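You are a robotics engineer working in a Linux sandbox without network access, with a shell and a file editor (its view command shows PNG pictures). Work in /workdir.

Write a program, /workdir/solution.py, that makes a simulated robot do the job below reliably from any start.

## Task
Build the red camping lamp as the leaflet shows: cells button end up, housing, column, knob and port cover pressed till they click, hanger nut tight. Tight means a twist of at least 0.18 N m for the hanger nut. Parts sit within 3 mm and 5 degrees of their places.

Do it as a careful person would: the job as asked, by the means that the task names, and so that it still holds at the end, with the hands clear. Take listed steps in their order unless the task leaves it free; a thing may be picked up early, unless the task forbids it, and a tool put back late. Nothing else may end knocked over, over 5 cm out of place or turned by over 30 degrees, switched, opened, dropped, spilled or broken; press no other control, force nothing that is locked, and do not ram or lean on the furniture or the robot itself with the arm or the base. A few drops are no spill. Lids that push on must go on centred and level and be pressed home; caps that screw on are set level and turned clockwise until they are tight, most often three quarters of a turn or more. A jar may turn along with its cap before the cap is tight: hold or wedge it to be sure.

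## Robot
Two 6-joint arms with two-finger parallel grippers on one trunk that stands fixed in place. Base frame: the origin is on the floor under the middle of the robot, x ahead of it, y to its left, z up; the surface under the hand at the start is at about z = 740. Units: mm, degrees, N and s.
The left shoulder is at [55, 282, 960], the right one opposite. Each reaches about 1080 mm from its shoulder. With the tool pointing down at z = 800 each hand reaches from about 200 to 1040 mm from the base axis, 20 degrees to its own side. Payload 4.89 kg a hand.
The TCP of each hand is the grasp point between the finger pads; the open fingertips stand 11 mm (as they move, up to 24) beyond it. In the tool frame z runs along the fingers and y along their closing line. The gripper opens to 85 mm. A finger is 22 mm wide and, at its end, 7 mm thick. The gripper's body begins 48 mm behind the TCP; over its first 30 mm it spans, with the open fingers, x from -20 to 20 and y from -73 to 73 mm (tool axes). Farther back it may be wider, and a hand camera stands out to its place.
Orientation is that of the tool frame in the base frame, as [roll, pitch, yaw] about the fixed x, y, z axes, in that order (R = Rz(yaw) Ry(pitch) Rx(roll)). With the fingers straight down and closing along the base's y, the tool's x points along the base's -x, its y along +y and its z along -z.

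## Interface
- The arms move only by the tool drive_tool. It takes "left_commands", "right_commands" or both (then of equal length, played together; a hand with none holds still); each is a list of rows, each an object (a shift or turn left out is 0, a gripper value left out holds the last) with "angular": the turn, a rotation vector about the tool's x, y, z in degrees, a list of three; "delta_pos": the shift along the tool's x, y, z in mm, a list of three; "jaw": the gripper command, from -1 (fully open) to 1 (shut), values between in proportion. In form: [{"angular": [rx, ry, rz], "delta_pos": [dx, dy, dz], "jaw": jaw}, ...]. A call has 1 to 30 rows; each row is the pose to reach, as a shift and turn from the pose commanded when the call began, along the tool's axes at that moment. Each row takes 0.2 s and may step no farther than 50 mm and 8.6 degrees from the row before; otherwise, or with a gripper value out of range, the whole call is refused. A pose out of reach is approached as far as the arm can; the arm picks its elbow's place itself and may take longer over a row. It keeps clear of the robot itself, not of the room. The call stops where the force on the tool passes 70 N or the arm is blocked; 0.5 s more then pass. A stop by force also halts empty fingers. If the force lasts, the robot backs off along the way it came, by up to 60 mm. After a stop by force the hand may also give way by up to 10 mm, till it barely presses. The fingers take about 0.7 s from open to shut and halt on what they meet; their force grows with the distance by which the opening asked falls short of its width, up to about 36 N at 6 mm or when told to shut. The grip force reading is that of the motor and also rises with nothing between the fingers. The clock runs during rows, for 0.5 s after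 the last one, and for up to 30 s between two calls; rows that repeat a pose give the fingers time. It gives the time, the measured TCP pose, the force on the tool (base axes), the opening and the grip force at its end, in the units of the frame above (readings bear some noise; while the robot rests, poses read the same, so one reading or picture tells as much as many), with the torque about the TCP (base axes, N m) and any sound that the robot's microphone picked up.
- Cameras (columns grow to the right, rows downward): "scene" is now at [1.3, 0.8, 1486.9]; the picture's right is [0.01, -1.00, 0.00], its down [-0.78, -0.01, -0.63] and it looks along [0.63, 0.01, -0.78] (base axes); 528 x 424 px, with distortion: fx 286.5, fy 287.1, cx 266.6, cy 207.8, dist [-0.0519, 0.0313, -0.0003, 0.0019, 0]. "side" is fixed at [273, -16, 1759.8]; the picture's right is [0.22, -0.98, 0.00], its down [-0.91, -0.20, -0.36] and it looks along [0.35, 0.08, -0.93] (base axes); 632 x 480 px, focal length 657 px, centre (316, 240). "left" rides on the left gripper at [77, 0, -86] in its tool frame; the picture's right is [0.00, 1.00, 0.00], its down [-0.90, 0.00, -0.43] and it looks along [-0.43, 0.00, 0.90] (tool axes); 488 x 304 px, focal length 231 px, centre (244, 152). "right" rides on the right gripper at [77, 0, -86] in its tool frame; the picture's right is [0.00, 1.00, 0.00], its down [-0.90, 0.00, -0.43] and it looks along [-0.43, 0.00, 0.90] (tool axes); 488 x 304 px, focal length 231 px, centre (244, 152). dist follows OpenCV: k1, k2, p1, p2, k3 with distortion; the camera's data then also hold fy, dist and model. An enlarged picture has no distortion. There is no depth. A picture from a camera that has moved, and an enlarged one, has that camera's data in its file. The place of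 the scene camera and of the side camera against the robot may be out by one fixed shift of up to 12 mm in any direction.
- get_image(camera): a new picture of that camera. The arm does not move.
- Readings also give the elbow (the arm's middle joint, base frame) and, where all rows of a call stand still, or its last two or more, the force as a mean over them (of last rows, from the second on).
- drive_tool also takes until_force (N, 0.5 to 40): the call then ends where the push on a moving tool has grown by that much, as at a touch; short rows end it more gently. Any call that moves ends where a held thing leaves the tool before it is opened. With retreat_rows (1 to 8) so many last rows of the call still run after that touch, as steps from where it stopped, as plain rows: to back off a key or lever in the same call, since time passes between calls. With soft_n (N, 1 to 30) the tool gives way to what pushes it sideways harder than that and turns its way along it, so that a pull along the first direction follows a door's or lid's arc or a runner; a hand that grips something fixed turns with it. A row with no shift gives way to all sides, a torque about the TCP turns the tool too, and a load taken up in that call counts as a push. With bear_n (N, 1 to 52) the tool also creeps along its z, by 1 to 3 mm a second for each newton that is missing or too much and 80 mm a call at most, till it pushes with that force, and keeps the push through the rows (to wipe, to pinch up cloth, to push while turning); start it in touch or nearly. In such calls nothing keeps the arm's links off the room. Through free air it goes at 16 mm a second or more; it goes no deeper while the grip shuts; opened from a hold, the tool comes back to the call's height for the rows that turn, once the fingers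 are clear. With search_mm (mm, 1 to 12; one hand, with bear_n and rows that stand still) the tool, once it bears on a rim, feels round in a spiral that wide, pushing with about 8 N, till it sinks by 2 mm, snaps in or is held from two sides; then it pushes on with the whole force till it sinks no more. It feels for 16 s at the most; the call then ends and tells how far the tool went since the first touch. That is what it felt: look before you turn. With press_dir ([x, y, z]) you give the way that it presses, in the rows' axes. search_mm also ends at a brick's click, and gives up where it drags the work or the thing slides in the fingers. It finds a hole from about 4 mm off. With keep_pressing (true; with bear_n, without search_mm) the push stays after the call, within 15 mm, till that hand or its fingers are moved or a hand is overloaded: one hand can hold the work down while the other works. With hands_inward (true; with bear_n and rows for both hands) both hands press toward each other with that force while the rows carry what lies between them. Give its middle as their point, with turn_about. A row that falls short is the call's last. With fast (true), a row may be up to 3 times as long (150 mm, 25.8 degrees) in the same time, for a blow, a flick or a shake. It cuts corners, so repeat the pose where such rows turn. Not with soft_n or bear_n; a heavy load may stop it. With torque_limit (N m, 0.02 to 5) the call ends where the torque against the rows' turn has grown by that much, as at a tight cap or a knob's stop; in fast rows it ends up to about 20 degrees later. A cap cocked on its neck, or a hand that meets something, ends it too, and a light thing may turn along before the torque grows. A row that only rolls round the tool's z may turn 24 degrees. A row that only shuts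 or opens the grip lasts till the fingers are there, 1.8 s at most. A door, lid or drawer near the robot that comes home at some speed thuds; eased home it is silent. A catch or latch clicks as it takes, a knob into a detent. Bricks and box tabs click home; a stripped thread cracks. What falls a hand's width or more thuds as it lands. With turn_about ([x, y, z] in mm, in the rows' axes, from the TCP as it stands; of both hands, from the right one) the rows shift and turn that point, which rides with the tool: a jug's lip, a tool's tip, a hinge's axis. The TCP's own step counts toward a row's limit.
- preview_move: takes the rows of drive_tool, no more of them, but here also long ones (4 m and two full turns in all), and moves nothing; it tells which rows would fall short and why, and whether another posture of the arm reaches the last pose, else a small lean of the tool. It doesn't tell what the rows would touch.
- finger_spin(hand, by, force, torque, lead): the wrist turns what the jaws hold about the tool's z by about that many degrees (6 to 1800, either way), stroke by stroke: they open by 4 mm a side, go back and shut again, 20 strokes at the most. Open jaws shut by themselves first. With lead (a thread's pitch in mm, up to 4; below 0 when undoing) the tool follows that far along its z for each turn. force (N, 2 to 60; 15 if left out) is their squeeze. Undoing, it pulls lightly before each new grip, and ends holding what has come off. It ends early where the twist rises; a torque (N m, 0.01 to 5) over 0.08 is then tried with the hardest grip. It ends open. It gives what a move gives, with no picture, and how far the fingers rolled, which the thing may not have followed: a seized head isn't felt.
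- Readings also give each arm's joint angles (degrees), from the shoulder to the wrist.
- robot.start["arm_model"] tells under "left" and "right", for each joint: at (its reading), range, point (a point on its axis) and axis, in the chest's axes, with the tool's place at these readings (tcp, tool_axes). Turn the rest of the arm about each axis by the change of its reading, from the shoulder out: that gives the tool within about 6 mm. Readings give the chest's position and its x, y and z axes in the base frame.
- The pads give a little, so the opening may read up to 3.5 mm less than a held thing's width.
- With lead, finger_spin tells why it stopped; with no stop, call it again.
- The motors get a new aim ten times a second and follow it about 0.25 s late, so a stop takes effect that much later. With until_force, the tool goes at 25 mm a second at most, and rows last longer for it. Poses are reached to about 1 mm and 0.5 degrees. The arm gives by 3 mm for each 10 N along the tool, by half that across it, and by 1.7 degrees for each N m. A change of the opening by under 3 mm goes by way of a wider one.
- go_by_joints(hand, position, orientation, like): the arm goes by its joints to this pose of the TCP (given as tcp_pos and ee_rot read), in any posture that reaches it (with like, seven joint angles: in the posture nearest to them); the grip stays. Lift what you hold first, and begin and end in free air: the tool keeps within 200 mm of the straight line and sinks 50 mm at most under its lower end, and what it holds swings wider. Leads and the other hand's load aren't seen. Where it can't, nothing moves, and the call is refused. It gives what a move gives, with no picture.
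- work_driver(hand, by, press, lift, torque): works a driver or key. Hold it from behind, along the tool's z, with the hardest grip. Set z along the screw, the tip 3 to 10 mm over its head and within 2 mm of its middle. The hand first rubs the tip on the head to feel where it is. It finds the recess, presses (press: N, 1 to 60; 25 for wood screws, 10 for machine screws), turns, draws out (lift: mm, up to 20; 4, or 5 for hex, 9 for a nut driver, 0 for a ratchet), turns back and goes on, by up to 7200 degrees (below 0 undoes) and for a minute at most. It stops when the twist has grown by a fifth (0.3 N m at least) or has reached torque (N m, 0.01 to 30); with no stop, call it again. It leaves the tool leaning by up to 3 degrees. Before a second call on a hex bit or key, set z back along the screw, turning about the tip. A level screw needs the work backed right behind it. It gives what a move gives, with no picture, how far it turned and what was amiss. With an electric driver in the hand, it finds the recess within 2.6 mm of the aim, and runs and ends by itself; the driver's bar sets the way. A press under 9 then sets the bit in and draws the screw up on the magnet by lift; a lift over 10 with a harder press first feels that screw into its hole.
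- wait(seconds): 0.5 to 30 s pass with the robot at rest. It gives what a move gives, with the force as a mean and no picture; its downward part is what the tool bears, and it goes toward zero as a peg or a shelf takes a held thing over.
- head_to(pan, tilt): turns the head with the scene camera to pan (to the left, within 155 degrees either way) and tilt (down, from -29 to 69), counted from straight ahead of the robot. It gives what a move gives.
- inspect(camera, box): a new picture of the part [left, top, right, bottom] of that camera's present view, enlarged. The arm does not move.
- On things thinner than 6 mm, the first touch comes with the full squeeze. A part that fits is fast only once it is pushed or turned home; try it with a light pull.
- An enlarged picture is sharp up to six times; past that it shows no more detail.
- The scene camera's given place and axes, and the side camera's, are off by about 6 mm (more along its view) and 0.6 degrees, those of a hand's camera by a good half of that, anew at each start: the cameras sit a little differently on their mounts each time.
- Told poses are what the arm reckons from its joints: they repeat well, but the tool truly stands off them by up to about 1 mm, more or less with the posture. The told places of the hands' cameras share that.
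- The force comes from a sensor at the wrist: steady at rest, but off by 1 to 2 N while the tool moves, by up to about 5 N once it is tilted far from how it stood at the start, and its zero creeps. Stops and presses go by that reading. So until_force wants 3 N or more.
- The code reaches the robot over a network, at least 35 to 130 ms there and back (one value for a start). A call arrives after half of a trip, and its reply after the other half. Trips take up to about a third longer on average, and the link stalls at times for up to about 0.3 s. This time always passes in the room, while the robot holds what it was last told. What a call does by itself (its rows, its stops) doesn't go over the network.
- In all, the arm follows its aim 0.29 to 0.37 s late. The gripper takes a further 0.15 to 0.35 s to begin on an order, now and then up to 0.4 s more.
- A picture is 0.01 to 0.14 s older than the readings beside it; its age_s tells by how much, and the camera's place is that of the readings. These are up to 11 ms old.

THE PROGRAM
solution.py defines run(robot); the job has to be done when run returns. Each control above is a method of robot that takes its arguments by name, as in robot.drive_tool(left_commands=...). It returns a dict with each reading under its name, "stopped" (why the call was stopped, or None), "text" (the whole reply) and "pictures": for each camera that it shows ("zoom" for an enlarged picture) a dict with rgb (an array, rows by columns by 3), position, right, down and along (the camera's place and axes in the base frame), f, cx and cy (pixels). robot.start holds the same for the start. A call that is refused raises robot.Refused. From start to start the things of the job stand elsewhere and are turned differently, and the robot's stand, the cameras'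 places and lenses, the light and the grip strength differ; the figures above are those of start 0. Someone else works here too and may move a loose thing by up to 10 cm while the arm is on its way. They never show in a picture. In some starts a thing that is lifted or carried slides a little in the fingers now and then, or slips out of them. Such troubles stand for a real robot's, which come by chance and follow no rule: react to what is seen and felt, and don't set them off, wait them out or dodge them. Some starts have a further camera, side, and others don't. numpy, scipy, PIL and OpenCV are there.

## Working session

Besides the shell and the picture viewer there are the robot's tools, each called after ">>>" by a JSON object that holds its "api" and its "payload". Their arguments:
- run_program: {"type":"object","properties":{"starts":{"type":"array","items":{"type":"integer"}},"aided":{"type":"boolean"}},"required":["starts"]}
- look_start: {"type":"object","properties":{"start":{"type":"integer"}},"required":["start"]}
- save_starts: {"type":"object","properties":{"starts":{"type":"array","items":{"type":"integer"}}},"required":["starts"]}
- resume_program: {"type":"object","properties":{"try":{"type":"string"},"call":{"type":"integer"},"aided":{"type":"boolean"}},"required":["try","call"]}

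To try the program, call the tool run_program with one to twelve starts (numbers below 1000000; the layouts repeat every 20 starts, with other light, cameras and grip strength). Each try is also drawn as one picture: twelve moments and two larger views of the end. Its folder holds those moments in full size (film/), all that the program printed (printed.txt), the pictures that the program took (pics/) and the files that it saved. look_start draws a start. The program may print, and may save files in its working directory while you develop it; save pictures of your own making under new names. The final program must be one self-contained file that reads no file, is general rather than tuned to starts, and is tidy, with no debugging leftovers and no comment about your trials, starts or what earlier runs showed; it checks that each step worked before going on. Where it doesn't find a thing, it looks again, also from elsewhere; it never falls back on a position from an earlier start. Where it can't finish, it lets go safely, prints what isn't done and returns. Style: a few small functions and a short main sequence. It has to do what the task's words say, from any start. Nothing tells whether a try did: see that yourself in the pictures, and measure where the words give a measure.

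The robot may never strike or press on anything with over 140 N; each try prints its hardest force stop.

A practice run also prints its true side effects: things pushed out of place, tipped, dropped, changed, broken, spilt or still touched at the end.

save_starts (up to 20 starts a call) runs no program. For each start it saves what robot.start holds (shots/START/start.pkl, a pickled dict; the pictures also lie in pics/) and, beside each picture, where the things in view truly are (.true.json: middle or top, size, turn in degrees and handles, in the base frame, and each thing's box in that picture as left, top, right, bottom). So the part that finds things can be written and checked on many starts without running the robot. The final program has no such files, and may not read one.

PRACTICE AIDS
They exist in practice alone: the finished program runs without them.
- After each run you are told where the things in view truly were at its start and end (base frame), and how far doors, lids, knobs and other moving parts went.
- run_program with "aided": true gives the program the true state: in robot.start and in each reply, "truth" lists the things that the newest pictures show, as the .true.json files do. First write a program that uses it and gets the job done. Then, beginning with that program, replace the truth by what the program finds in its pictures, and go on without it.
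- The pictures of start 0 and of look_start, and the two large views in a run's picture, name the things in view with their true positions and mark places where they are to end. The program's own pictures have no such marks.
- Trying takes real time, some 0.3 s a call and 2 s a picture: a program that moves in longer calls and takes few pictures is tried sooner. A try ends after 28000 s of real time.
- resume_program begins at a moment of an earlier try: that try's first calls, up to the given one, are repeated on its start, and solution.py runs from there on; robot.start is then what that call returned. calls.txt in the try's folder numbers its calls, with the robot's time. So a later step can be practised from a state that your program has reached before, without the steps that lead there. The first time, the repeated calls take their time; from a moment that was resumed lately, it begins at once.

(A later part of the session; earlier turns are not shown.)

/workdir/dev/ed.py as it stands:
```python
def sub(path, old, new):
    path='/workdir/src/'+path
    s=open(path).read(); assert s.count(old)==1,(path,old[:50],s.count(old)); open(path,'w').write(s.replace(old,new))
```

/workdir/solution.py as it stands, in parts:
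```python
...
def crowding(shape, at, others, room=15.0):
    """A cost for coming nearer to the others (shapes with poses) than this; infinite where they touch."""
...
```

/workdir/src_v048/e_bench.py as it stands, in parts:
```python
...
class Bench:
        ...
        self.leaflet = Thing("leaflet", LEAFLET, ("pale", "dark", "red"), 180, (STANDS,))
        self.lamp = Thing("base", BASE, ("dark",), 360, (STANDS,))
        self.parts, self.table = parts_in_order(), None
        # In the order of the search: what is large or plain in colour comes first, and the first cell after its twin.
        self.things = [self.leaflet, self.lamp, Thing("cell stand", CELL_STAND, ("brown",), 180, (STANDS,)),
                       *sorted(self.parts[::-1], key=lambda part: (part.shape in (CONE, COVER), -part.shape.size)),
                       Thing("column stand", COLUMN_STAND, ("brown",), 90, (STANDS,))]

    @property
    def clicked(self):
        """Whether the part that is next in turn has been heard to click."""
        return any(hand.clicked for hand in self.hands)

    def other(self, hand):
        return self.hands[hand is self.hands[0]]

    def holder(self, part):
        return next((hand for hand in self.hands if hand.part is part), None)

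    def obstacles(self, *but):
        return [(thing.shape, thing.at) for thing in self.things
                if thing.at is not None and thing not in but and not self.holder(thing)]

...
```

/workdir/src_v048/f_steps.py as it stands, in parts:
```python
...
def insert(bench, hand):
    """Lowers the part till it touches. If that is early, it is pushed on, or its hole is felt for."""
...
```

```bash
cd /workdir && sed -n 980,1424p solution.py
```

```text
        return np.inf
    return (hand.effort(tool) + 20 * (1 + tool[2, 2]) - tool[1, 3] * hand.side / 300 + 30 / grasp.depth ** 2
            + crowding(gripper(round(grasp.width + CLEARANCE)), tool, bench.obstacles(part)))


def seat_cost(bench, hand, part, hold, seat):
    """The cost of bringing the part, held like this, to its seat at this turn."""
    tool = lowest_pose(bench, bench.lamp.at @ seat @ inv(hold))
    if not (hand.reaches(tool) and hand.reaches(raised(tool, part.entry + 25))):
        return np.inf
    effort = hand.posture(tool)[2] / 30 if part.shape is NUT else hand.effort(tool)
    return effort + crowding(gripper(round(np.ptp(part.shape.corners[:, 1]) + CLEARANCE)), tool, bench.obstacles(part))


def seats(part):
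    return [pose(part.seat) @ turn for turn in part.turns]


def lowest_pose(bench, tool):
    """The tool's pose, or as near to it as the lamp's top lets the palm come."""
    return raised(tool, max(0, bench.lamp.corners[:, 2].max() - 44 - tool[2, 3]))


def palm_is_down(bench, hand):
    return lowest_pose(bench, raised(hand.tool, -3))[2, 3] > hand.tool[2, 3] - 2


def can_mount(bench, hand, part):
    hold = inv(mounting_grasps(part)[0].tool)
    return any(seat_cost(bench, hand, part, hold, seat) < np.inf for seat in seats(part))


def plan_pick(bench, part):
    """A hand, its grasp, and what it has to do with the part before that can be mounted."""
    def cost(plan):
        return grasp_cost(bench, plan[0], part, plan[1]) + 4 * (plan[2] is set_down)

    mounters = [hand for hand in bench.hands if can_mount(bench, hand, part)]
    if not mounters:
        raise Failed(f"no hand can bring the {part.name} to the lamp")
    if part.at[2, 2] > 0.7:
        plans = [*product(mounters, mounting_grasps(part), [None])]
    else:
        plans = [*product(map(bench.other, mounters), passing_grasps(part), [hand_over])]
    plans += product(bench.hands, shifting_grasps(part), [set_down])
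    plan = None if part.astray else cheapest(plans, cost)
    for aside in (0, 8, -8):
        plan = plan or cheapest(product(bench.hands, rescuing_grasps(part, aside), [set_down]), cost)
    part.boxed_in = plan is None
    if plan is None:
        raise Failed(f"no hand can get at the {part.name}")
    return plan


def grip(hand, part, grasp):
    """Comes down on the part and shuts the fingers."""
    tool = part.at @ grasp.tool
    hand.move(raised(tool, part.corners[:, 2].max() + 6 + tip(grasp.width) - tool[2, 3]))
    hand.feel(tool)
    if hand.tool[2, 3] > tool[2, 3] + 2:
        raise Failed(f"the fingers met something over the {part.name}")
    hand.take(part, part.at, grasp)


def pick(bench, part):
    """Lifts the part. Gives the hand and what it has to do next."""
    part.sought_at = part.middle
    for _ in range(4):
        hand, grasp, sequel = plan_pick(bench, part)
        expected = part.at
        bench.visit(hand, hover(part, grasp), grasp.width + CLEARANCE)
        bench.examine(hand, part)
        if (apart(expected, part.at) < (8, 12)).all() and grasp_cost(bench, hand, part, grasp) < np.inf:
            break
    else:
        raise Failed(f"the {part.name} looks different each time")
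    grip(hand, part, grasp)
    hand.move(raised(hand.tool, 25), step=10)
    return hand, sequel


def check_hold(hand):
    """Measures how the part sits in the fingers."""
    shape = hand.part.shape
    view = hand.look(apply(hand.held, shape.corners), 8)
    view.blockers.pop()
    pivot = hand.tool @ pose((0, 0, tip(hand.opening) - 5))
    slides = grid(x=range(-5, 6), z=range(-4, 11), ry=range(-12, 13, 2), rz=(-2, 0, 2))
    kept = fit(view, shape, hand.held, pivot, (0.4, 0.3, 0.5, 0.3, 0.5, 0.5))
    slid = search(view, shape, hand.held, pivot, (3, 0.3, 3, 0.5, 4, 2), slides)
    found = kept if kept.share > slid.share - 0.08 else slid
    if found.share < 0.45:
        raise Failed(f"the {hand.part.name} doesn't show in the hand")
    hand.hold = inv(hand.tool) @ found.at


def wrong_end(hand):
    """Tells whether a round part sits end for end in the fingers, and corrects the hold if so."""
    shape = hand.part.shape
    view = hand.look(apply(hand.held, shape.corners), 15)
    view.blockers.pop()
    kept, flipped = (search(view, shape, at, at, (1, 1, 3, 2, 2, 1), grid(z=range(-13, 14)))
                     for at in (hand.held, hand.held @ pose((0, 0, shape.corners[:, 2].max()), (180, 0, 0))))
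    if flipped.share > kept.share + 0.05 and flipped.merit > 1.1 * kept.merit:
        hand.hold = inv(hand.tool) @ flipped.at
        return True
    return False


def set_down(bench, hand):
    """Puts the part down at a free place that both hands reach."""
    part, room = hand.part, Shape([cylinder(30, 0, 120, corners=12)])
    places = [pose((x, y, TABLE)) for x in range(420, 700, 20) for y in range(-200, 201, 20)]
    place = cheapest(places, lambda place: crowding(room, place, bench.obstacles(), 70) + max(
        other.effort(place @ top_down((0, 0, 150))) for other in bench.hands) / 10)
    part.at, shape = hand.stance @ hand.hold, hand.bulk
    rest = pose((*-part.middle[:2], 25 - apply(hand.stance, shape.corners)[:, 2].min())) @ hand.stance
    tool = cheapest([] if place is None else [place @ turn @ rest for turn in yaws(30)],
                    lambda tool: hand.effort(tool) + crowding(shape, raised(tool, -25), bench.obstacles()))
    if tool is None:
        raise Failed(f"there is no room to put the {part.name} down")
    bench.visit(hand, tool)
    with suppress(Failed):
        check_hold(hand)
    hand.feel(raised(hand.tool, -60))
    part.at = raised(hand.held, TABLE - apply(hand.held, part.shape.corners)[:, 2].min())
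    hand.let_go(part.corners[:, 2].max() + 15)


def rescue(bench, part):
    """Lifts a part off what it has fallen on, gripping it as deep as the fingers get, and puts it on the table."""
    hand, grasp, _ = plan_pick(bench, part)
    bench.visit(hand, hover(part, grasp), grasp.width + CLEARANCE)
    hand.feel(raised(part.at @ grasp.tool, -8))
    hand.move(raised(hand.tool, 1.5))
    hand.take(part, part.at, grasp)
    hand.move(raised(hand.tool, 25), step=10)
    set_down(bench, hand)


def make_room(bench, part):
    """Puts aside the loose part that stands nearest to this one, if any is near."""
    loose = [other for other in bench.parts if other in bench.things and other is not part and other.at is not None]
    near = [(crowding(part.shape, part.at, [(other.shape, other.at)], 60), other) for other in loose]
    neighbour, part.boxed_in = best([(0, None)] + near)[1], False
    if neighbour:
        set_down(bench, pick(bench, neighbour)[0])
        part.sought_at = None


def meeting(giver, taker, grasp):
    """The giver's pose in free air in which both hands are at ease for the taker's grasp."""
    def cost(tool):
        other = tool @ giver.hold @ grasp.tool
        bend = min(giver.posture(tool)[1], taker.posture(other)[1])
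        return giver.effort(tool) + taker.effort(other) + 20 * other[2, 2] - 5 * bend

    lean = np.degrees(np.arccos((giver.hold @ grasp.tool)[2, 2].clip(-1, 1))) / 2
    return cheapest([level((520, 0, 1050), yaw) @ pose(turn=(-lean * giver.side, 0, 0)) @ top_down((0, 0, 25), roll)
                     for yaw in range(-45, 46, 15) for roll in range(0, 360, 15)], cost)


def hand_over(bench, giver):
    """Passes the part to the other hand, which takes it from its upper end."""
    part, taker = giver.part, bench.other(giver)
    grasp = cheapest(mounting_grasps(part), lambda grasp: crowding(
        gripper(round(grasp.width + CLEARANCE)), giver.hold @ grasp.tool, [(gripper(round(giver.opening)), np.eye(4))]))
    offer = grasp and meeting(giver, taker, grasp)
    if offer is None:
        raise Failed(f"the {part.name} can't be passed on")
    bench.visit(giver, offer)
    check_hold(giver)
    bench.travel(taker, giver.held @ grasp.tool @ pose((0, 0, -45)), grasp.width + CLEARANCE + 3)
    shape = part.shape.joined(pads(giver.opening), inv(giver.hold))
    view = taker.look(apply(giver.held, part.shape.corners), 15, [(pad_carriers(giver.opening), giver.tool)])
    pivot = pose(apply(giver.held, part.shape.corners.mean(0)))
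    found = search(view, shape, giver.held, pivot, (1.2, 1.2, 1.2, 0.4, 0.4, 0.4), grid(*[range(-3, 4)] * 3))
    if found.share < 0.4:
        raise Failed(f"the {taker.name} hand doesn't see the {part.name}")
    taker.move(found.at @ grasp.tool @ pose((0, 0, -22)))
    taker.feel(found.at @ grasp.tool)
    try:
        taker.take(part, found.at, grasp)
        giver.part, taker.stance = None, taker.home
    finally:
        free = giver if taker.part else taker
        free.set_opening(free.opening + CLEARANCE + 5)
        free.move(free.tool @ pose((0, 0, -70)), step=20)
    bench.park(giver)


def fetch(bench, part):
    """Gets the part into a hand that can mount it."""
    for _ in range(3):
        hand, sequel = pick(bench, part)
        if sequel:
            sequel(bench, hand)
        if sequel is hand_over and part.symmetry == ROUND and wrong_end(bench.other(hand)):
            hand_over(bench, bench.other(hand))
        if bench.holder(part):
            return
    raise Failed(f"the {part.name} can't be gripped for mounting")


# ---------------------------------------------------------------- mounting

def check_lamp(bench, hand, reach):
    """Measures where the lamp stands, within so many mm of where it stood, or else surveys the table anew."""
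    lamp = bench.lamp
    view = hand.look(lamp.corners, 5, bench.obstacles(lamp))
    found = settle(view, lamp.shape, lamp.at, reach, reach / 2)
    found = fit(view, lamp.shape, found.at, pose(found.at[:3, 3]), (2, 2, 1, 0, 0, 2), reaches=(0.8, 0.5, 0.3))
    if found.share < 0.45:
        bench.survey(bench.sweep(0))
        raise Failed("the lamp is not where it was")
    lamp.at = found.at


def line_up(bench, hand):
    """Brings the part just over its place on the lamp."""
    part = hand.part
    seat = cheapest(seats(part), lambda seat: seat_cost(bench, hand, part, hand.hold, seat))
    if seat is None:
        raise Failed(f"the {hand.name} hand can't bring the {part.name} to the lamp")

    def over(height):
        return raised(bench.lamp.at @ seat @ inv(hand.hold), height)

    high = bench.overhead(hand, over(part.entry + 25), hand.bulk)
    if apart(high, over(part.entry + 25))[0] > 20:
        bench.visit(hand, high)
        check_lamp(bench, hand, 8)
        hand.move(over(part.entry + 25))
    else:
        bench.visit(hand, over(part.entry + 25))
    check_hold(hand)
    check_lamp(bench, hand, 5)
    hand.move(over(part.entry + 10), step=20)
    for height in (6, 3):
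        goal = over(part.entry + height)
        if norm((goal - hand.tool)[:2, 3]) < 0.45:
            goal[:2, 3] = hand.tool[:2, 3]
        hand.move(goal)


def gap(bench, part, at):
    """How far this pose of the part is over its seat."""
    return at[2, 3] - bench.lamp.at[2, 3] - part.seat[2]


def insert(bench, hand):
    """Lowers the part till it touches. If that is early, it is pushed on, or its hole is felt for."""
    def lower():
        hand.feel(lowest_pose(bench, raised(hand.tool, -gap(bench, hand.part, hand.held) - 8)))

    def early():
        return not (bench.clicked or palm_is_down(bench, hand)) and gap(bench, hand.part, hand.held) > 3

    lower()
    if not palm_is_down(bench, hand):
        hand.press(10)
    if early() and hand.force[2] < 5:
        lower()
    if early():
        hand.press(10, search_mm=3)


def press_home(bench, hand):
    """Presses the part till it clicks, if it is one that does, and checks that it is home."""
    part = hand.part
    for force in (20, 30):
        if part.clicks and not bench.clicked and gap(bench, part, hand.held) < 3:
            hand.press(force)
    if not (bench.clicked if part.clicks else -5 < gap(bench, part, hand.held) < 3):
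        raise Failed(f"the {part.name} didn't go home")


def screw(hand, angle, **options):
    """Turns the nut clockwise about its axis, as far as the wrist can. Gives the angle that it went."""
    start, axis = hand.roll, pose(hand.held[:3, 3])
    angle = min(angle, 165 - start)
    hand.move(*[axis @ level((0, 0, 0), -turned) @ inv(axis) @ hand.tool
                for turned in np.linspace(0, angle, int(abs(angle) / 7.9) + 2)[1:]], **options)
    return hand.roll - start


def regrip(hand, height):
    """Takes the nut, which has come down to this height, anew by its eye, with the wrist turned back."""
    nut, at = hand.part, level((*hand.held[:2, 3], height), heading(hand.held[:, 0]))
    grasps = [grasp_at(nut, top_down((0, 0, 19), yaw)) for yaw in (0, 180)]
    grasp = cheapest(grasps, lambda grasp: (hand.posture(at @ grasp.tool)[2] + 168) % 360)
    hand.let_go(height + 22, nut.shape.size)
    hand.spin(hand.posture(at @ grasp.tool)[2] - hand.roll)
    hand.move(at @ grasp.tool)
    hand.take(nut, at, grasp)


def tighten(hand):
    """Screws the nut down till it takes well over the twist that counts as tight.
    A push on the nut's shoulder keeps the lamp from turning along."""
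    top, turned = hand.held[2, 3], screw(hand, 330, bear_n=8, torque_limit=0.1)
    while turned < (THREAD / PITCH + 2) * 360:
        regrip(hand, top - PITCH * turned / 360)
        hand.press(30)
        turned += screw(hand, 330, bear_n=30, torque_limit=0.12)
        while hand.roll < 162:
            turned += screw(hand, 5, bear_n=30)
            if hand.twist > 1.8 * TIGHT:
                return
    raise Failed("the nut doesn't get tight")


def mount(bench, hand):
    """Makes the part fast in its place, lets go and looks at it.
    Where the column's top is in the palm's way, the part slides down the rest of the column."""
    part = hand.part
    insert(bench, hand)
    if palm_is_down(bench, hand):
        check_lamp(bench, hand, 3)
    else:
        press_home(bench, hand)
    part.at = cheapest([bench.lamp.at @ seat for seat in seats(part)], lambda at: apart(at, hand.held)[1])
    try:
        if part.shape is NUT:
            tighten(hand)
            part.at = raised(hand.held, -gap(bench, part, hand.held) - THREAD)
    finally:
        hand.let_go(max(bench.lamp.corners[:, 2].max(), part.corners[:, 2].max()) + 15)
    view = hand.look(part.corners, 8, bench.obstacles(part))
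    found = search(view, part.shape, part.at, part.at, (1.5, 1.5, 1, 1, 1, 1), grid(*[np.arange(-3.5, 3.6, 0.7)] * 2))
    if found.share < 0.4 or (apart(part.at, found.at) > (4.5, 6)).any():
        raise Failed(f"the {part.name} doesn't show in its seat")


def find_on_lamp(bench, hand, part):
    """The part's pose if it shows in or over its seat, or else None."""
    poses = [bench.lamp.at @ pose(part.seat) @ turn for turn in yaws(15 if part.shape is NUT else 360, 180)]
    corners = apply(poses[0], part.shape.corners)
    view = hand.look(np.vstack([corners, corners + (0, 0, part.entry)]), 10, bench.obstacles(part))
    heights = grid(z=np.arange(-THREAD if part.shape is NUT else 0, part.entry + 3))
    fits = [search(view, part.shape, at, at, (1, 1, 3, 2, 2, 3), heights) for at in poses]
    return best([(0.6, None)] + [(found.share, found.at) for found in fits])[1]

# ---------------------------------------------------------------- the job

def look_at_lamp(bench, part):
    """Takes a close look at the lamp. Gives the part's pose if it is in or over its seat."""
    top = (*bench.lamp.middle[:2], bench.lamp.corners[:, 2].max() + 110)
    poses = [(hand, top_down(top, yaw)) for hand in bench.hands if not hand.part for yaw in (0, 45, -45)]
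    choice = cheapest(poses, lambda choice: choice[0].effort(choice[1]) - top[1] * choice[0].side / 300
                      + crowding(gripper(85), choice[1], bench.obstacles()))
    if choice:
        bench.visit(*choice, 85)
        bench.examine(choice[0], bench.lamp)
        if part.touched and not bench.holder(part):
            return find_on_lamp(bench, choice[0], part)


def look_round(bench, part):
    """Surveys the table, from other sides too while the part is missing. Tells whether it is in or over its seat."""
    views, in_vain = [], part.sought_at
    part.sought_at = None
    bench.lamp.colours += part.colours * part.touched
    for yaw in (0, 110, -110):
        views += bench.sweep(yaw)
        part.at, part.astray = None, False
        bench.survey(views)
        if bench.leaflet.at is None or bench.lamp.at is None:
            continue
        at = look_at_lamp(bench, part)
        if at is not None or bench.holder(part):
            part.at = at
            return at is not None
        if part.at is not None and in_vain is not None:
            if norm(part.middle - in_vain) < 15 or part.touched and part.rating < 0.4:
                part.at, part.touched = None, True
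        if part.at is None and part.touched:
            bench.trace(views, part)
        if part.at is not None:
            return False
    raise Failed(f"the leaflet, the lamp or the {part.name} isn't found")


def build_in(bench, part, attempt):
    """Fetches and mounts the part, or goes on from where a mishap has left it."""
    for hand in bench.hands:
        if hand.part is part:
            with suppress(Failed):
                set_down(bench, hand)
        elif hand.part:
            set_down(bench, hand)
    if part.boxed_in:
        make_room(bench, part)
    if (attempt or part.at is None) and look_round(bench, part):
        if abs(gap(bench, part, part.at)) < 2 and part.clicks == bench.clicked and part.shape is not NUT:
            return
        hand, grasp, _ = plan_pick(bench, part)
        bench.visit(hand, hover(part, grasp), grasp.width + CLEARANCE)
        grip(hand, part, grasp)
    else:
        if part.astray:
            rescue(bench, part)
            raise Failed(f"the {part.name} had to be put back on the table")
        if not bench.holder(part):
            fetch(bench, part)
        line_up(bench, bench.holder(part))
    mount(bench, bench.holder(part))


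def persist(step, attempts=12):
    """Repeats the step till it works; it is told how often it has been tried before."""
    for attempt in range(attempts):
        try:
            return step(attempt)
        except Failed as mishap:
            print(f"Mishap: {mishap}.")
    raise Failed("too many mishaps")


def get_ready(bench, hand, attempt):
    hand.home[2, 3] = 1000 + 15 * attempt
    bench.travel(hand, hand.home, 85)
    hand.calibrate()


def withdraw(bench, hand, attempt):
    if hand.part:
        set_down(bench, hand)
    bench.park(hand)


def run(robot):
    bench = Bench(robot)
    try:
        for hand in bench.hands:
            persist(partial(get_ready, bench, hand))
        for part in bench.parts:
            persist(partial(build_in, bench, part))
            bench.add(part)
        print("The lamp is built.")
    except Failed:
        print("Not mounted:", ", ".join(part.name for part in bench.parts if part in bench.things))
    for hand in bench.hands:
        with suppress(Failed):
            persist(partial(withdraw, bench, hand), 2)
```

```bash
cd /workdir && cat dev/ed.py && python3 - <<'E'
import sys; sys.path.insert(0,'dev')
from ed import sub
sub('e_bench.py','''    @property
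    def clicked(self):''','''    @property
    def loose(self):
        """The parts that are still to be mounted, the next in turn first."""
        return [part for part in self.parts if part in self.things]

    @property
    def clicked(self):''')
sub('f_steps.py','''    if not mounters:
        raise''','''    if not mounters and part is bench.loose[0]:
        raise''')
sub('f_steps.py','''    loose = [other for other in bench.parts if other in bench.things and other is not part and other.at is not None]
    near = [(crowding(part.shape, part.at, [(other.shape, other.at)], 60), other) for other in loose]
''','''    near = [(crowding(part.shape, part.at, [(other.shape, other.at)], 60), other)
            for other in bench.loose if other is not part and other.at is not None]
''')
sub('g_main.py','''for part in bench.parts if part in bench.things))''','''for part in bench.loose))''')
E
./mk.sh final && diff <(cat src_v048/[a-g]_*.py) solution.py; awk 'length>120' solution.py; cp solution.py final_v048.py
```

```text
def sub(path, old, new):
    path='/workdir/src/'+path
    s=open(path).read(); assert s.count(old)==1,(path,old[:50],s.count(old)); open(path,'w').write(s.replace(old,new))
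810a811,815
>     def loose(self):
>         """The parts that are still to be mounted, the next in turn first."""
>         return [part for part in self.parts if part in self.things]
> 
>     @property
1018c1023
<     if not mounters:
---
>     if not mounters and part is bench.loose[0]:
1122,1123c1127,1128
<     loose = [other for other in bench.parts if other in bench.things and other is not part and other.at is not None]
<     near = [(crowding(part.shape, part.at, [(other.shape, other.at)], 60), other) for other in loose]
---
>     near = [(crowding(part.shape, part.at, [(other.shape, other.at)], 60), other)
>             for other in bench.loose if other is not part and other.at is not None]
1421c1426
<         print("Not mounted:", ", ".join(part.name for part in bench.parts if part in bench.things))
---
>         print("Not mounted:", ", ".join(part.name for part in bench.loose))
```

>>> {"api": "run_program", "payload": {"starts": [632,633,634,635,636,637,638,639,640,641,642,643], "aided": false}}

```text
start 632: the program ran to its end; ended at 770 s after 396 calls; force stops 0; side effects: none; picture: runs/048_start632/film.png
truly, at the start (base frame, mm): lamp base middle [546.0, -98.0, 758.0], turned -45.0 degrees; green cell middle [692.0, 79.0, 773.0], turned 101.0 degrees; green cell middle [531.0, 34.0, 773.0], turned -120.0 degrees; circuit board middle [696.0, 141.0, 744.0], turned -135.0 degrees; cooling ring middle [454.0, -235.0, 746.0], turned -144.0 degrees; reflector cone middle [689.0, -158.0, 749.0], turned -163.0 degrees; white diffuser middle [581.0, -441.0, 777.0], turned -13.0 degrees; red hood middle [678.0, -354.0, 746.0], turned -46.0 degrees; red housing middle [752.0, 252.0, 772.0], turned -158.0 degrees; yellow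 knob middle [654.0, -92.0, 748.0], turned 176.0 degrees; port cover middle [660.0, 28.0, 748.0], turned 175.0 degrees; light column middle [594.0, -256.0, 799.0], turned -120.0 degrees; hanger nut middle [710.0, -494.0, 759.0], turned -112.0 degrees; cell stand middle [605.0, 145.0, 751.0], turned -90.0 degrees; leaflet middle [847.0, -70.0, 873.0], turned -91.0 degrees; column stand middle [594.0, -256.0, 748.0], turned -120.0 degrees
truly, at the end (base frame, mm): lamp base middle [549.0, -97.0, 758.0], turned -47.0 degrees; green cell middle [550.0, -88.0, 779.0], turned 70.0 degrees; green cell middle [533.0, -70.0, 779.0], turned -122.0 degrees; circuit board middle [526.0, -94.0, 778.0], turned 133.0 degrees; cooling ring middle [537.0, -84.0, 832.0], turned -116.0 degrees; reflector cone middle [537.0, -84.0, 848.0], turned -152.0 degrees; white diffuser middle [537.0, -84.0, 863.0], turned 31.0 degrees; red hood middle [536.0, -84.0, 907.0], turned -18.0 degrees; red housing middle [536.0, -84.0, 799.0], turned 149.0 degrees; yellow knob middle [562.0, -139.0, 774.0], turned -126.0 degrees; port cover middle [591.0, -112.0, 768.0], turned 134.0 degrees; light column middle [536.0, -84.0, 870.0], turned -106.0 degrees; hanger nut middle [536.0, -84.0, 932.0], turned 87.0 degrees; column stand middle [594.0, -256.0, 748.0], turned -120.0 degrees; cell stand middle [605.0, 145.0, 751.0], turned -90.0 degrees
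Mishap: the fingers missed the housing.
The lamp is built.

start 633: the program ran to its end; ended at 749 s after 381 calls; force stops 0; side effects: none; picture: runs/048_start633/film.png
truly, at the start (base frame, mm): lamp base middle [509.0, 17.0, 758.0], turned -177.0 degrees; green cell middle [618.0, 393.0, 773.0], turned 15.0 degrees; green cell middle [612.0, 35.0, 773.0], turned -130.0 degrees; circuit board middle [606.0, 306.0, 744.0], turned 80.0 degrees; cooling ring middle [702.0, -226.0, 746.0], turned -1.0 degrees; reflector cone middle [536.0, -184.0, 749.0], turned 53.0 degrees; white diffuser middle [691.0, -157.0, 777.0], turned 169.0 degrees; red hood middle [497.0, -102.0, 746.0], turned 176.0 degrees; red housing middle [666.0, 507.0, 772.0], turned 114.0 degrees; yellow knob middle [676.0, 185.0, 748.0], turned 138.0 degrees; port cover middle [620.0, 162.0, 746.0], turned 85.0 degrees; light column middle [610.0, -100.0, 799.0], turned -76.0 degrees; hanger nut middle [411.0, -333.0, 759.0], turned -98.0 degrees; column stand middle [610.0, -100.0, 748.0], turned -76.0 degrees; cell stand middle [565.0, 193.0, 751.0], turned -104.0 degrees; leaflet middle [880.0, 8.0, 873.0], turned -91.0 degrees
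truly, at the end (base frame, mm): lamp base middle [512.0, 19.0, 758.0], turned -177.0 degrees; green cell middle [518.0, 12.0, 779.0], turned 3.0 degrees; green cell middle [543.0, 13.0, 779.0], turned -127.0 degrees; circuit board middle [529.0, 33.0, 778.0], turned 3.0 degrees; cooling ring middle [530.0, 19.0, 832.0], turned 91.0 degrees; reflector cone middle [530.0, 20.0, 848.0], turned 144.0 degrees; white diffuser middle [530.0, 19.0, 863.0], turned -174.0 degrees; red hood middle [530.0, 19.0, 907.0], turned -166.0 degrees; red housing middle [530.0, 19.0, 799.0], turned 104.0 degrees; yellow knob middle [471.0, 37.0, 774.0], turned 126.0 degrees; port cover middle [473.0, -3.0, 768.0], turned -177.0 degrees; light column middle [530.0, 19.0, 870.0], turned -59.0 degrees; hanger nut middle [530.0, 19.0, 932.0], turned 109.0 degrees; cell stand middle [565.0, 193.0, 751.0], turned -104.0 degrees
The lamp is built.

start 634: the program ran to its end; ended at 970 s after 493 calls; force stops 0; side effects: none; picture: runs/048_start634/film.png
truly, at the start (base frame, mm): lamp base middle [716.0, 41.0, 758.0], turned -124.0 degrees; green cell middle [641.0, 291.0, 773.0], turned 36.0 degrees; green cell middle [734.0, 250.0, 773.0], turned 101.0 degrees; circuit board middle [856.0, 137.0, 744.0], turned 178.0 degrees; cooling ring middle [865.0, -82.0, 746.0], turned 100.0 degrees; reflector cone middle [545.0, -189.0, 749.0], turned -78.0 degrees; white diffuser middle [837.0, -349.0, 777.0], turned 79.0 degrees; red hood middle [723.0, -202.0, 746.0], turned 53.0 degrees; red housing middle [758.0, 415.0, 772.0], turned 70.0 degrees; yellow knob middle [611.0, 7.0, 748.0], turned -36.0 degrees; port cover middle [659.0, -118.0, 748.0], turned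 7.0 degrees; light column middle [726.0, -86.0, 799.0], turned -76.0 degrees; hanger nut middle [607.0, -105.0, 759.0], turned -155.0 degrees; cell stand middle [630.0, 239.0, 751.0], turned -60.0 degrees; column stand middle [726.0, -86.0, 748.0], turned -76.0 degrees
truly, at the end (base frame, mm): lamp base middle [718.0, 45.0, 758.0], turned -130.0 degrees; green cell middle [743.0, 64.0, 779.0], turned 27.0 degrees; green cell middle [727.0, 44.0, 779.0], turned 151.0 degrees; circuit board middle [718.0, 69.0, 778.0], turned 50.0 degrees; cooling ring middle [730.0, 59.0, 832.0], turned 102.0 degrees; reflector cone middle [730.0, 59.0, 848.0], turned -74.0 degrees; white diffuser middle [729.0, 59.0, 863.0], turned 122.0 degrees; red hood middle [730.0, 59.0, 907.0], turned 74.0 degrees; red housing middle [730.0, 59.0, 799.0], turned 31.0 degrees; yellow knob middle [677.0, 27.0, 774.0], turned -76.0 degrees; port cover middle [708.0, 2.0, 768.0], turned 50.0 degrees; light column middle [730.0, 59.0, 870.0], turned -71.0 degrees; hanger nut middle [730.0, 59.0, 932.0], turned 15.0 degrees; cell stand middle [630.0, 239.0, 751.0], turned -60.0 degrees
Mishap: the port cover didn't go home.
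Mishap: the housing is not where it was.
Mishap: the ring doesn't show in its seat.
The lamp is built.

start 635: the program ran to its end; ended at 742 s after 388 calls; force stops 0; side effects: none; picture: runs/048_start635/film.png
truly, at the start (base frame, mm): lamp base middle [631.0, 52.0, 758.0], turned 66.0 degrees; green cell middle [864.0, 327.0, 773.0], turned -89.0 degrees; green cell middle [662.0, 196.0, 773.0], turned -168.0 degrees; circuit board middle [478.0, 2.0, 744.0], turned 114.0 degrees; cooling ring middle [763.0, -28.0, 746.0], turned 113.0 degrees; reflector cone middle [504.0, -233.0, 749.0], turned -58.0 degrees; white diffuser middle [584.0, -338.0, 777.0], turned 140.0 degrees; red hood middle [729.0, -417.0, 746.0], turned -167.0 degrees; red housing middle [578.0, 431.0, 772.0], turned 176.0 degrees; yellow knob middle [686.0, 309.0, 748.0], turned 56.0 degrees; port cover middle [756.0, -82.0, 748.0], turned -108.0 degrees; light column middle [646.0, -162.0, 799.0], turned -87.0 degrees; hanger nut middle [593.0, -95.0, 759.0], turned -136.0 degrees; column stand middle [646.0, -162.0, 748.0], turned -87.0 degrees; cell stand middle [605.0, 245.0, 751.0], turned -90.0 degrees; leaflet middle [920.0, 2.0, 873.0], turned -89.0 degrees
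truly, at the end (base frame, mm): lamp base middle [634.0, 53.0, 758.0], turned 67.0 degrees; green cell middle [626.0, 50.0, 779.0], turned -22.0 degrees; green cell middle [616.0, 28.0, 779.0], turned 169.0 degrees; circuit board middle [641.0, 31.0, 778.0], turned -113.0 degrees; cooling ring middle [627.0, 36.0, 832.0], turned 125.0 degrees; reflector cone middle [628.0, 36.0, 848.0], turned -35.0 degrees; white diffuser middle [627.0, 36.0, 863.0], turned 178.0 degrees; red hood middle [628.0, 35.0, 907.0], turned -129.0 degrees; red housing middle [627.0, 36.0, 799.0], turned 138.0 degrees; yellow knob middle [668.0, 82.0, 774.0], turned 79.0 degrees; port cover middle [631.0, 97.0, 768.0], turned -113.0 degrees; light column middle [627.0, 36.0, 870.0], turned -64.0 degrees; hanger nut middle [627.0, 36.0, 932.0], turned 54.0 degrees; cell stand middle [605.0, 245.0, 751.0], turned -90.0 degrees; column stand middle [646.0, -162.0, 748.0], turned -87.0 degrees
Mishap: the housing is not where it was.
The lamp is built.

start 636: the program ran to its end; ended at 907 s after 449 calls; force stops 0; side effects: none; picture: runs/048_start636/film.png
truly, at the start (base frame, mm): lamp base middle [737.0, 26.0, 758.0], turned -96.0 degrees; green cell middle [867.0, 260.0, 773.0], turned 115.0 degrees; green cell middle [855.0, 83.0, 773.0], turned 142.0 degrees; circuit board middle [858.0, 174.0, 744.0], turned 165.0 degrees; cooling ring middle [926.0, -41.0, 746.0], turned 75.0 degrees; reflector cone middle [881.0, -174.0, 749.0], turned -66.0 degrees; white diffuser middle [686.0, -441.0, 777.0], turned -23.0 degrees; red hood middle [889.0, -374.0, 746.0], turned 152.0 degrees; red housing middle [889.0, 469.0, 772.0], turned 134.0 degrees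; yellow knob middle [635.0, -40.0, 748.0], turned 66.0 degrees; port cover middle [893.0, 30.0, 748.0], turned 102.0 degrees; light column middle [854.0, -41.0, 799.0], turned -67.0 degrees; hanger nut middle [756.0, -313.0, 759.0], turned -43.0 degrees; cell stand middle [805.0, 245.0, 751.0], turned -90.0 degrees; column stand middle [854.0, -41.0, 748.0], turned -67.0 degrees
truly, at the end (base frame, mm): lamp base middle [739.0, 27.0, 758.0], turned -96.0 degrees; green cell middle [749.0, 57.0, 779.0], turned 95.0 degrees; green cell middle [746.0, 32.0, 779.0], turned 61.0 degrees; circuit board middle [726.0, 47.0, 778.0], turned 84.0 degrees; cooling ring middle [741.0, 46.0, 832.0], turned 115.0 degrees; reflector cone middle [741.0, 46.0, 848.0], turned -54.0 degrees; white diffuser middle [741.0, 46.0, 863.0], turned 47.0 degrees; red hood middle [741.0, 45.0, 907.0], turned 176.0 degrees; red housing middle [741.0, 45.0, 799.0], turned 113.0 degrees; yellow knob middle [715.0, -11.0, 774.0], turned 91.0 degrees; port cover middle [755.0, -14.0, 768.0], turned 84.0 degrees; light column middle [741.0, 45.0, 870.0], turned -73.0 degrees; hanger nut middle [741.0, 45.0, 932.0], turned 74.0 degrees
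Mishap: the fingers missed the ring.
The lamp is built.

start 637: the program ran to its end; ended at 728 s after 379 calls; force stops 0; side effects: none; picture: runs/048_start637/film.png
truly, at the start (base frame, mm): lamp base middle [525.0, -21.0, 758.0], turned -53.0 degrees; green cell middle [543.0, 370.0, 773.0], turned -170.0 degrees; green cell middle [573.0, 110.0, 773.0], turned 41.0 degrees; circuit board middle [508.0, 108.0, 744.0], turned -12.0 degrees; cooling ring middle [749.0, -431.0, 746.0], turned 37.0 degrees; reflector cone middle [517.0, -292.0, 749.0], turned 137.0 degrees; white diffuser middle [572.0, -387.0, 777.0], turned 174.0 degrees; red hood middle [702.0, -26.0, 746.0], turned 45.0 degrees; red housing middle [744.0, 269.0, 772.0], turned 134.0 degrees; yellow knob middle [681.0, 98.0, 748.0], turned -172.0 degrees; port cover middle [710.0, 59.0, 748.0], turned 167.0 degrees; light column middle [581.0, -147.0, 799.0], turned -98.0 degrees; hanger nut middle [644.0, -255.0, 759.0], turned 154.0 degrees; cell stand middle [655.0, 245.0, 751.0], turned -90.0 degrees; leaflet middle [940.0, 61.0, 873.0], turned -93.0 degrees; column stand middle [581.0, -147.0, 748.0], turned -98.0 degrees
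truly, at the end (base frame, mm): lamp base middle [526.0, -19.0, 758.0], turned -55.0 degrees; green cell middle [515.0, 10.0, 779.0], turned 150.0 degrees; green cell middle [529.0, -11.0, 779.0], turned 2.0 degrees; circuit board middle [505.0, -13.0, 778.0], turned 125.0 degrees; cooling ring middle [516.0, -5.0, 832.0], turned 69.0 degrees; reflector cone middle [517.0, -5.0, 848.0], turned 172.0 degrees; white diffuser middle [515.0, -5.0, 863.0], turned -148.0 degrees; red hood middle [516.0, -4.0, 907.0], turned 50.0 degrees; red housing middle [516.0, -5.0, 799.0], turned 75.0 degrees; yellow knob middle [533.0, -64.0, 774.0], turned 102.0 degrees; port cover middle [565.0, -41.0, 768.0], turned 125.0 degrees; light column middle [516.0, -5.0, 870.0], turned -78.0 degrees; hanger nut middle [516.0, -5.0, 932.0], turned -38.0 degrees; cell stand middle [655.0, 245.0, 751.0], turned -90.0 degrees; column stand middle [581.0, -147.0, 748.0], turned -98.0 degrees
The lamp is built.

start 638: the program ran to its end; ended at 746 s after 383 calls; force stops 0; side effects: none; picture: runs/048_start638/film.png
truly, at the start (base frame, mm): lamp base middle [805.0, -127.0, 758.0], turned -178.0 degrees; green cell middle [551.0, 315.0, 773.0], turned -9.0 degrees; green cell middle [853.0, 100.0, 773.0], turned -13.0 degrees; circuit board middle [782.0, 232.0, 744.0], turned -18.0 degrees; cooling ring middle [766.0, -282.0, 746.0], turned -88.0 degrees; reflector cone middle [617.0, -194.0, 749.0], turned 107.0 degrees; white diffuser middle [700.0, 3.0, 777.0], turned -60.0 degrees; red hood middle [794.0, 41.0, 746.0], turned -7.0 degrees; red housing middle [538.0, 386.0, 772.0], turned -56.0 degrees; yellow knob middle [775.0, 407.0, 748.0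], turned 129.0 degrees; port cover middle [830.0, 212.0, 748.0], turned -174.0 degrees; light column middle [591.0, -27.0, 799.0], turned -129.0 degrees; hanger nut middle [528.0, -144.0, 759.0], turned -51.0 degrees; column stand middle [591.0, -27.0, 748.0], turned -129.0 degrees; cell stand middle [705.0, 245.0, 751.0], turned -90.0 degrees
truly, at the end (base frame, mm): lamp base middle [806.0, -126.0, 758.0], turned -179.0 degrees; green cell middle [838.0, -133.0, 779.0], turned -53.0 degrees; green cell middle [812.0, -133.0, 779.0], turned -72.0 degrees; circuit board middle [824.0, -111.0, 778.0], turned 1.0 degrees; cooling ring middle [824.0, -126.0, 832.0], turned -71.0 degrees; reflector cone middle [824.0, -125.0, 848.0], turned 106.0 degrees; white diffuser middle [824.0, -125.0, 863.0], turned -74.0 degrees; red hood middle [823.0, -126.0, 907.0], turned -21.0 degrees; red housing middle [824.0, -126.0, 799.0], turned -145.0 degrees; yellow knob middle [766.0, -107.0, 774.0], turned 70.0 degrees; port cover middle [767.0, -147.0, 768.0], turned -179.0 degrees; light column middle [824.0, -126.0, 870.0], turned -142.0 degrees; hanger nut middle [824.0, -126.0, 932.0], turned 77.0 degrees; cell stand middle [705.0, 245.0, 751.0], turned -90.0 degrees
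The lamp is built.

start 639: the program ran to its end; ended at 708 s after 367 calls; force stops 0; side effects: none; picture: runs/048_start639/film.png
truly, at the start (base frame, mm): lamp base middle [536.0, 69.0, 758.0], turned 5.0 degrees; green cell middle [788.0, 502.0, 773.0], turned 58.0 degrees; green cell middle [725.0, 104.0, 773.0], turned 45.0 degrees; circuit board middle [520.0, 199.0, 744.0], turned -159.0 degrees; cooling ring middle [619.0, -214.0, 746.0], turned 146.0 degrees; reflector cone middle [722.0, -221.0, 749.0], turned -102.0 degrees; white diffuser middle [716.0, -407.0, 777.0], turned 97.0 degrees; red hood middle [665.0, 17.0, 746.0], turned -86.0 degrees; red housing middle [742.0, 304.0, 772.0], turned -98.0 degrees; yellow knob middle [807.0, 62.0, 748.0], turned 40.0 degrees; port cover middle [739.0, -86.0, 748.0], turned -131.0 degrees; light column middle [618.0, -142.0, 799.0], turned -110.0 degrees; hanger nut middle [602.0, -59.0, 759.0], turned -118.0 degrees; cell stand middle [655.0, 245.0, 751.0], turned -90.0 degrees; column stand middle [618.0, -142.0, 748.0], turned -110.0 degrees
truly, at the end (base frame, mm): lamp base middle [538.0, 69.0, 758.0], turned 7.0 degrees; green cell middle [532.0, 75.0, 779.0], turned 44.0 degrees; green cell middle [508.0, 72.0, 779.0], turned 37.0 degrees; circuit board middle [522.0, 53.0, 778.0], turned -173.0 degrees; cooling ring middle [520.0, 66.0, 832.0], turned 144.0 degrees; reflector cone middle [521.0, 66.0, 848.0], turned -69.0 degrees; white diffuser middle [520.0, 67.0, 863.0], turned 134.0 degrees; red hood middle [520.0, 66.0, 907.0], turned -79.0 degrees; red housing middle [520.0, 67.0, 799.0], turned -91.0 degrees; yellow knob middle [580.0, 54.0, 774.0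], turned 17.0 degrees; port cover middle [576.0, 93.0, 768.0], turned -173.0 degrees; light column middle [520.0, 67.0, 870.0], turned -88.0 degrees; hanger nut middle [520.0, 67.0, 932.0], turned -11.0 degrees; cell stand middle [655.0, 245.0, 751.0], turned -90.0 degrees; column stand middle [618.0, -142.0, 748.0], turned -110.0 degrees
The lamp is built.

start 640: the program ran to its end; ended at 730 s after 374 calls; force stops 0; side effects: none; picture: runs/048_start640/film.png
truly, at the start (base frame, mm): lamp base middle [639.0, 0.0, 758.0], turned -152.0 degrees; green cell middle [813.0, 394.0, 773.0], turned -39.0 degrees; green cell middle [711.0, 277.0, 773.0], turned 140.0 degrees; circuit board middle [701.0, 178.0, 744.0], turned -91.0 degrees; cooling ring middle [517.0, 62.0, 746.0], turned 0.0 degrees; reflector cone middle [797.0, -286.0, 749.0], turned -136.0 degrees; white diffuser middle [661.0, -252.0, 777.0], turned -47.0 degrees; red hood middle [704.0, -381.0, 746.0], turned 93.0 degrees; red housing middle [585.0, 418.0, 772.0], turned -70.0 degrees; yellow knob middle [661.0, 279.0, 748.0], turned 146.0 degrees; port cover middle [696.0, 125.0, 748.0], turned 131.0 degrees; light column middle [574.0, -135.0, 799.0], turned -80.0 degrees; hanger nut middle [855.0, -185.0, 759.0], turned 112.0 degrees; column stand middle [574.0, -135.0, 748.0], turned -80.0 degrees; cell stand middle [605.0, 245.0, 751.0], turned -90.0 degrees
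truly, at the end (base frame, mm): lamp base middle [641.0, 1.0, 758.0], turned -152.0 degrees; green cell middle [649.0, -2.0, 779.0], turned -26.0 degrees; green cell middle [671.0, 9.0, 779.0], turned 123.0 degrees; circuit board middle [650.0, 23.0, 778.0], turned 28.0 degrees; cooling ring middle [657.0, 10.0, 832.0], turned -1.0 degrees; reflector cone middle [657.0, 10.0, 848.0], turned -136.0 degrees; white diffuser middle [657.0, 10.0, 863.0], turned -23.0 degrees; red hood middle [657.0, 10.0, 907.0], turned 121.0 degrees; red housing middle [657.0, 10.0, 799.0], turned -57.0 degrees; yellow knob middle [597.0, 0.0, 774.0], turned 130.0 degrees; port cover middle [616.0, -35.0, 768.0], turned -152.0 degrees; light column middle [657.0, 10.0, 870.0], turned -67.0 degrees; hanger nut middle [657.0, 10.0, 932.0], turned -109.0 degrees; cell stand middle [605.0, 245.0, 751.0], turned -90.0 degrees; column stand middle [574.0, -136.0, 748.0], turned -80.0 degrees
The lamp is built.

start 641: the program ran to its end; ended at 691 s after 360 calls; force stops 0; side effects: none; picture: runs/048_start641/film.png
truly, at the start (base frame, mm): lamp base middle [683.0, -24.0, 758.0], turned -93.0 degrees; green cell middle [544.0, 342.0, 773.0], turned 150.0 degrees; green cell middle [711.0, 116.0, 773.0], turned -160.0 degrees; circuit board middle [802.0, 13.0, 744.0], turned -145.0 degrees; cooling ring middle [911.0, -302.0, 746.0], turned 98.0 degrees; reflector cone middle [633.0, -188.0, 749.0], turned -118.0 degrees; white diffuser middle [677.0, -446.0, 777.0], turned 151.0 degrees; red hood middle [574.0, -70.0, 746.0], turned 57.0 degrees; red housing middle [759.0, 390.0, 772.0], turned -128.0 degrees; yellow knob middle [794.0, 97.0, 748.0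], turned -123.0 degrees; port cover middle [794.0, 180.0, 748.0], turned 153.0 degrees; light column middle [552.0, -159.0, 799.0], turned -87.0 degrees; hanger nut middle [722.0, -194.0, 759.0], turned 97.0 degrees; cell stand middle [655.0, 195.0, 751.0], turned -90.0 degrees; column stand middle [552.0, -159.0, 748.0], turned -87.0 degrees
truly, at the end (base frame, mm): lamp base middle [685.0, -24.0, 758.0], turned -93.0 degrees; green cell middle [694.0, 6.0, 779.0], turned 117.0 degrees; green cell middle [693.0, -19.0, 779.0], turned 121.0 degrees; circuit board middle [671.0, -4.0, 778.0], turned 87.0 degrees; cooling ring middle [686.0, -6.0, 832.0], turned 41.0 degrees; reflector cone middle [687.0, -5.0, 848.0], turned -89.0 degrees; white diffuser middle [686.0, -5.0, 863.0], turned -167.0 degrees; red hood middle [686.0, -5.0, 907.0], turned 54.0 degrees; red housing middle [686.0, -6.0, 799.0], turned -132.0 degrees; yellow knob middle [663.0, -63.0, 774.0], turned -66.0 degrees; port cover middle [703.0, -64.0, 768.0], turned 87.0 degrees; light column middle [686.0, -6.0, 870.0], turned -75.0 degrees; hanger nut middle [686.0, -6.0, 932.0], turned -95.0 degrees; column stand middle [552.0, -159.0, 748.0], turned -87.0 degrees; cell stand middle [655.0, 195.0, 751.0], turned -90.0 degrees
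The lamp is built.

start 642: the program ran to its end; ended at 730 s after 372 calls; force stops 0; side effects: none; picture: runs/048_start642/film.png
truly, at the start (base frame, mm): lamp base middle [637.0, -56.0, 758.0], turned 1.0 degrees; green cell middle [477.0, 344.0, 773.0], turned 152.0 degrees; green cell middle [468.0, 88.0, 773.0], turned -165.0 degrees; circuit board middle [654.0, 346.0, 744.0], turned -89.0 degrees; cooling ring middle [676.0, -399.0, 746.0], turned 84.0 degrees; reflector cone middle [731.0, -478.0, 749.0], turned 26.0 degrees; white diffuser middle [702.0, -240.0, 777.0], turned -164.0 degrees; red hood middle [523.0, -152.0, 746.0], turned 72.0 degrees; red housing middle [876.0, 236.0, 772.0], turned -148.0 degrees; yellow knob middle [511.0, 10.0, 748.0], turned -81.0 degrees; port cover middle [644.0, -168.0, 748.0], turned 2.0 degrees; light column middle [620.0, -227.0, 799.0], turned -92.0 degrees; hanger nut middle [718.0, -327.0, 759.0], turned 44.0 degrees; cell stand middle [605.0, 145.0, 751.0], turned -90.0 degrees; column stand middle [620.0, -227.0, 748.0], turned -92.0 degrees; leaflet middle [901.0, -59.0, 873.0], turned -92.0 degrees
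truly, at the end (base frame, mm): lamp base middle [638.0, -55.0, 758.0], turned 2.0 degrees; green cell middle [608.0, -49.0, 779.0], turned 123.0 degrees; green cell middle [633.0, -49.0, 779.0], turned -133.0 degrees; circuit board middle [621.0, -71.0, 778.0], turned -178.0 degrees; cooling ring middle [621.0, -56.0, 832.0], turned 112.0 degrees; reflector cone middle [620.0, -55.0, 848.0], turned 62.0 degrees; white diffuser middle [620.0, -56.0, 863.0], turned -148.0 degrees; red hood middle [620.0, -55.0, 907.0], turned 74.0 degrees; red housing middle [620.0, -55.0, 799.0], turned -146.0 degrees; yellow knob middle [679.0, -74.0, 774.0], turned -109.0 degrees; port cover middle [678.0, -34.0, 768.0], turned 2.0 degrees; light column middle [620.0, -55.0, 870.0], turned -75.0 degrees; hanger nut middle [620.0, -55.0, 932.0], turned -121.0 degrees; column stand middle [620.0, -227.0, 748.0], turned -92.0 degrees; cell stand middle [605.0, 145.0, 751.0], turned -90.0 degrees
The lamp is built.

start 643: the program ran to its end; ended at 800 s after 401 calls; force stops 0; side effects: none; picture: runs/048_start643/film.png
truly, at the start (base frame, mm): lamp base middle [530.0, -25.0, 758.0], turned -175.0 degrees; green cell middle [706.0, -44.0, 773.0], turned 62.0 degrees; green cell middle [698.0, 5.0, 773.0], turned 163.0 degrees; circuit board middle [770.0, -24.0, 744.0], turned -108.0 degrees; cooling ring middle [770.0, -256.0, 746.0], turned 38.0 degrees; reflector cone middle [691.0, -504.0, 749.0], turned 172.0 degrees; white diffuser middle [667.0, -248.0, 777.0], turned -7.0 degrees; red hood middle [693.0, -406.0, 746.0], turned 34.0 degrees; red housing middle [538.0, 298.0, 772.0], turned -57.0 degrees; yellow knob middle [792.0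, 54.0, 748.0], turned 60.0 degrees; port cover middle [776.0, -168.0, 748.0], turned -91.0 degrees; light column middle [594.0, -134.0, 799.0], turned -107.0 degrees; hanger nut middle [575.0, -298.0, 759.0], turned 160.0 degrees; cell stand middle [655.0, 145.0, 751.0], turned -90.0 degrees; column stand middle [594.0, -134.0, 748.0], turned -107.0 degrees
truly, at the end (base frame, mm): lamp base middle [533.0, -23.0, 758.0], turned -175.0 degrees; green cell middle [564.0, -27.0, 779.0], turned 67.0 degrees; green cell middle [539.0, -30.0, 779.0], turned 153.0 degrees; circuit board middle [550.0, -8.0, 778.0], turned 5.0 degrees; cooling ring middle [552.0, -22.0, 832.0], turned 86.0 degrees; reflector cone middle [551.0, -22.0, 848.0], turned -88.0 degrees; white diffuser middle [552.0, -21.0, 863.0], turned 13.0 degrees; red hood middle [551.0, -21.0, 907.0], turned 69.0 degrees; red housing middle [551.0, -21.0, 799.0], turned -53.0 degrees; yellow knob middle [491.0, -7.0, 774.0], turned 35.0 degrees; port cover middle [495.0, -46.0, 768.0], turned 5.0 degrees; light column middle [551.0, -21.0, 870.0], turned -102.0 degrees; hanger nut middle [551.0, -21.0, 932.0], turned -23.0 degrees; column stand middle [594.0, -134.0, 748.0], turned -107.0 degrees
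Mishap: the fingers missed the nut.
The lamp is built.
```

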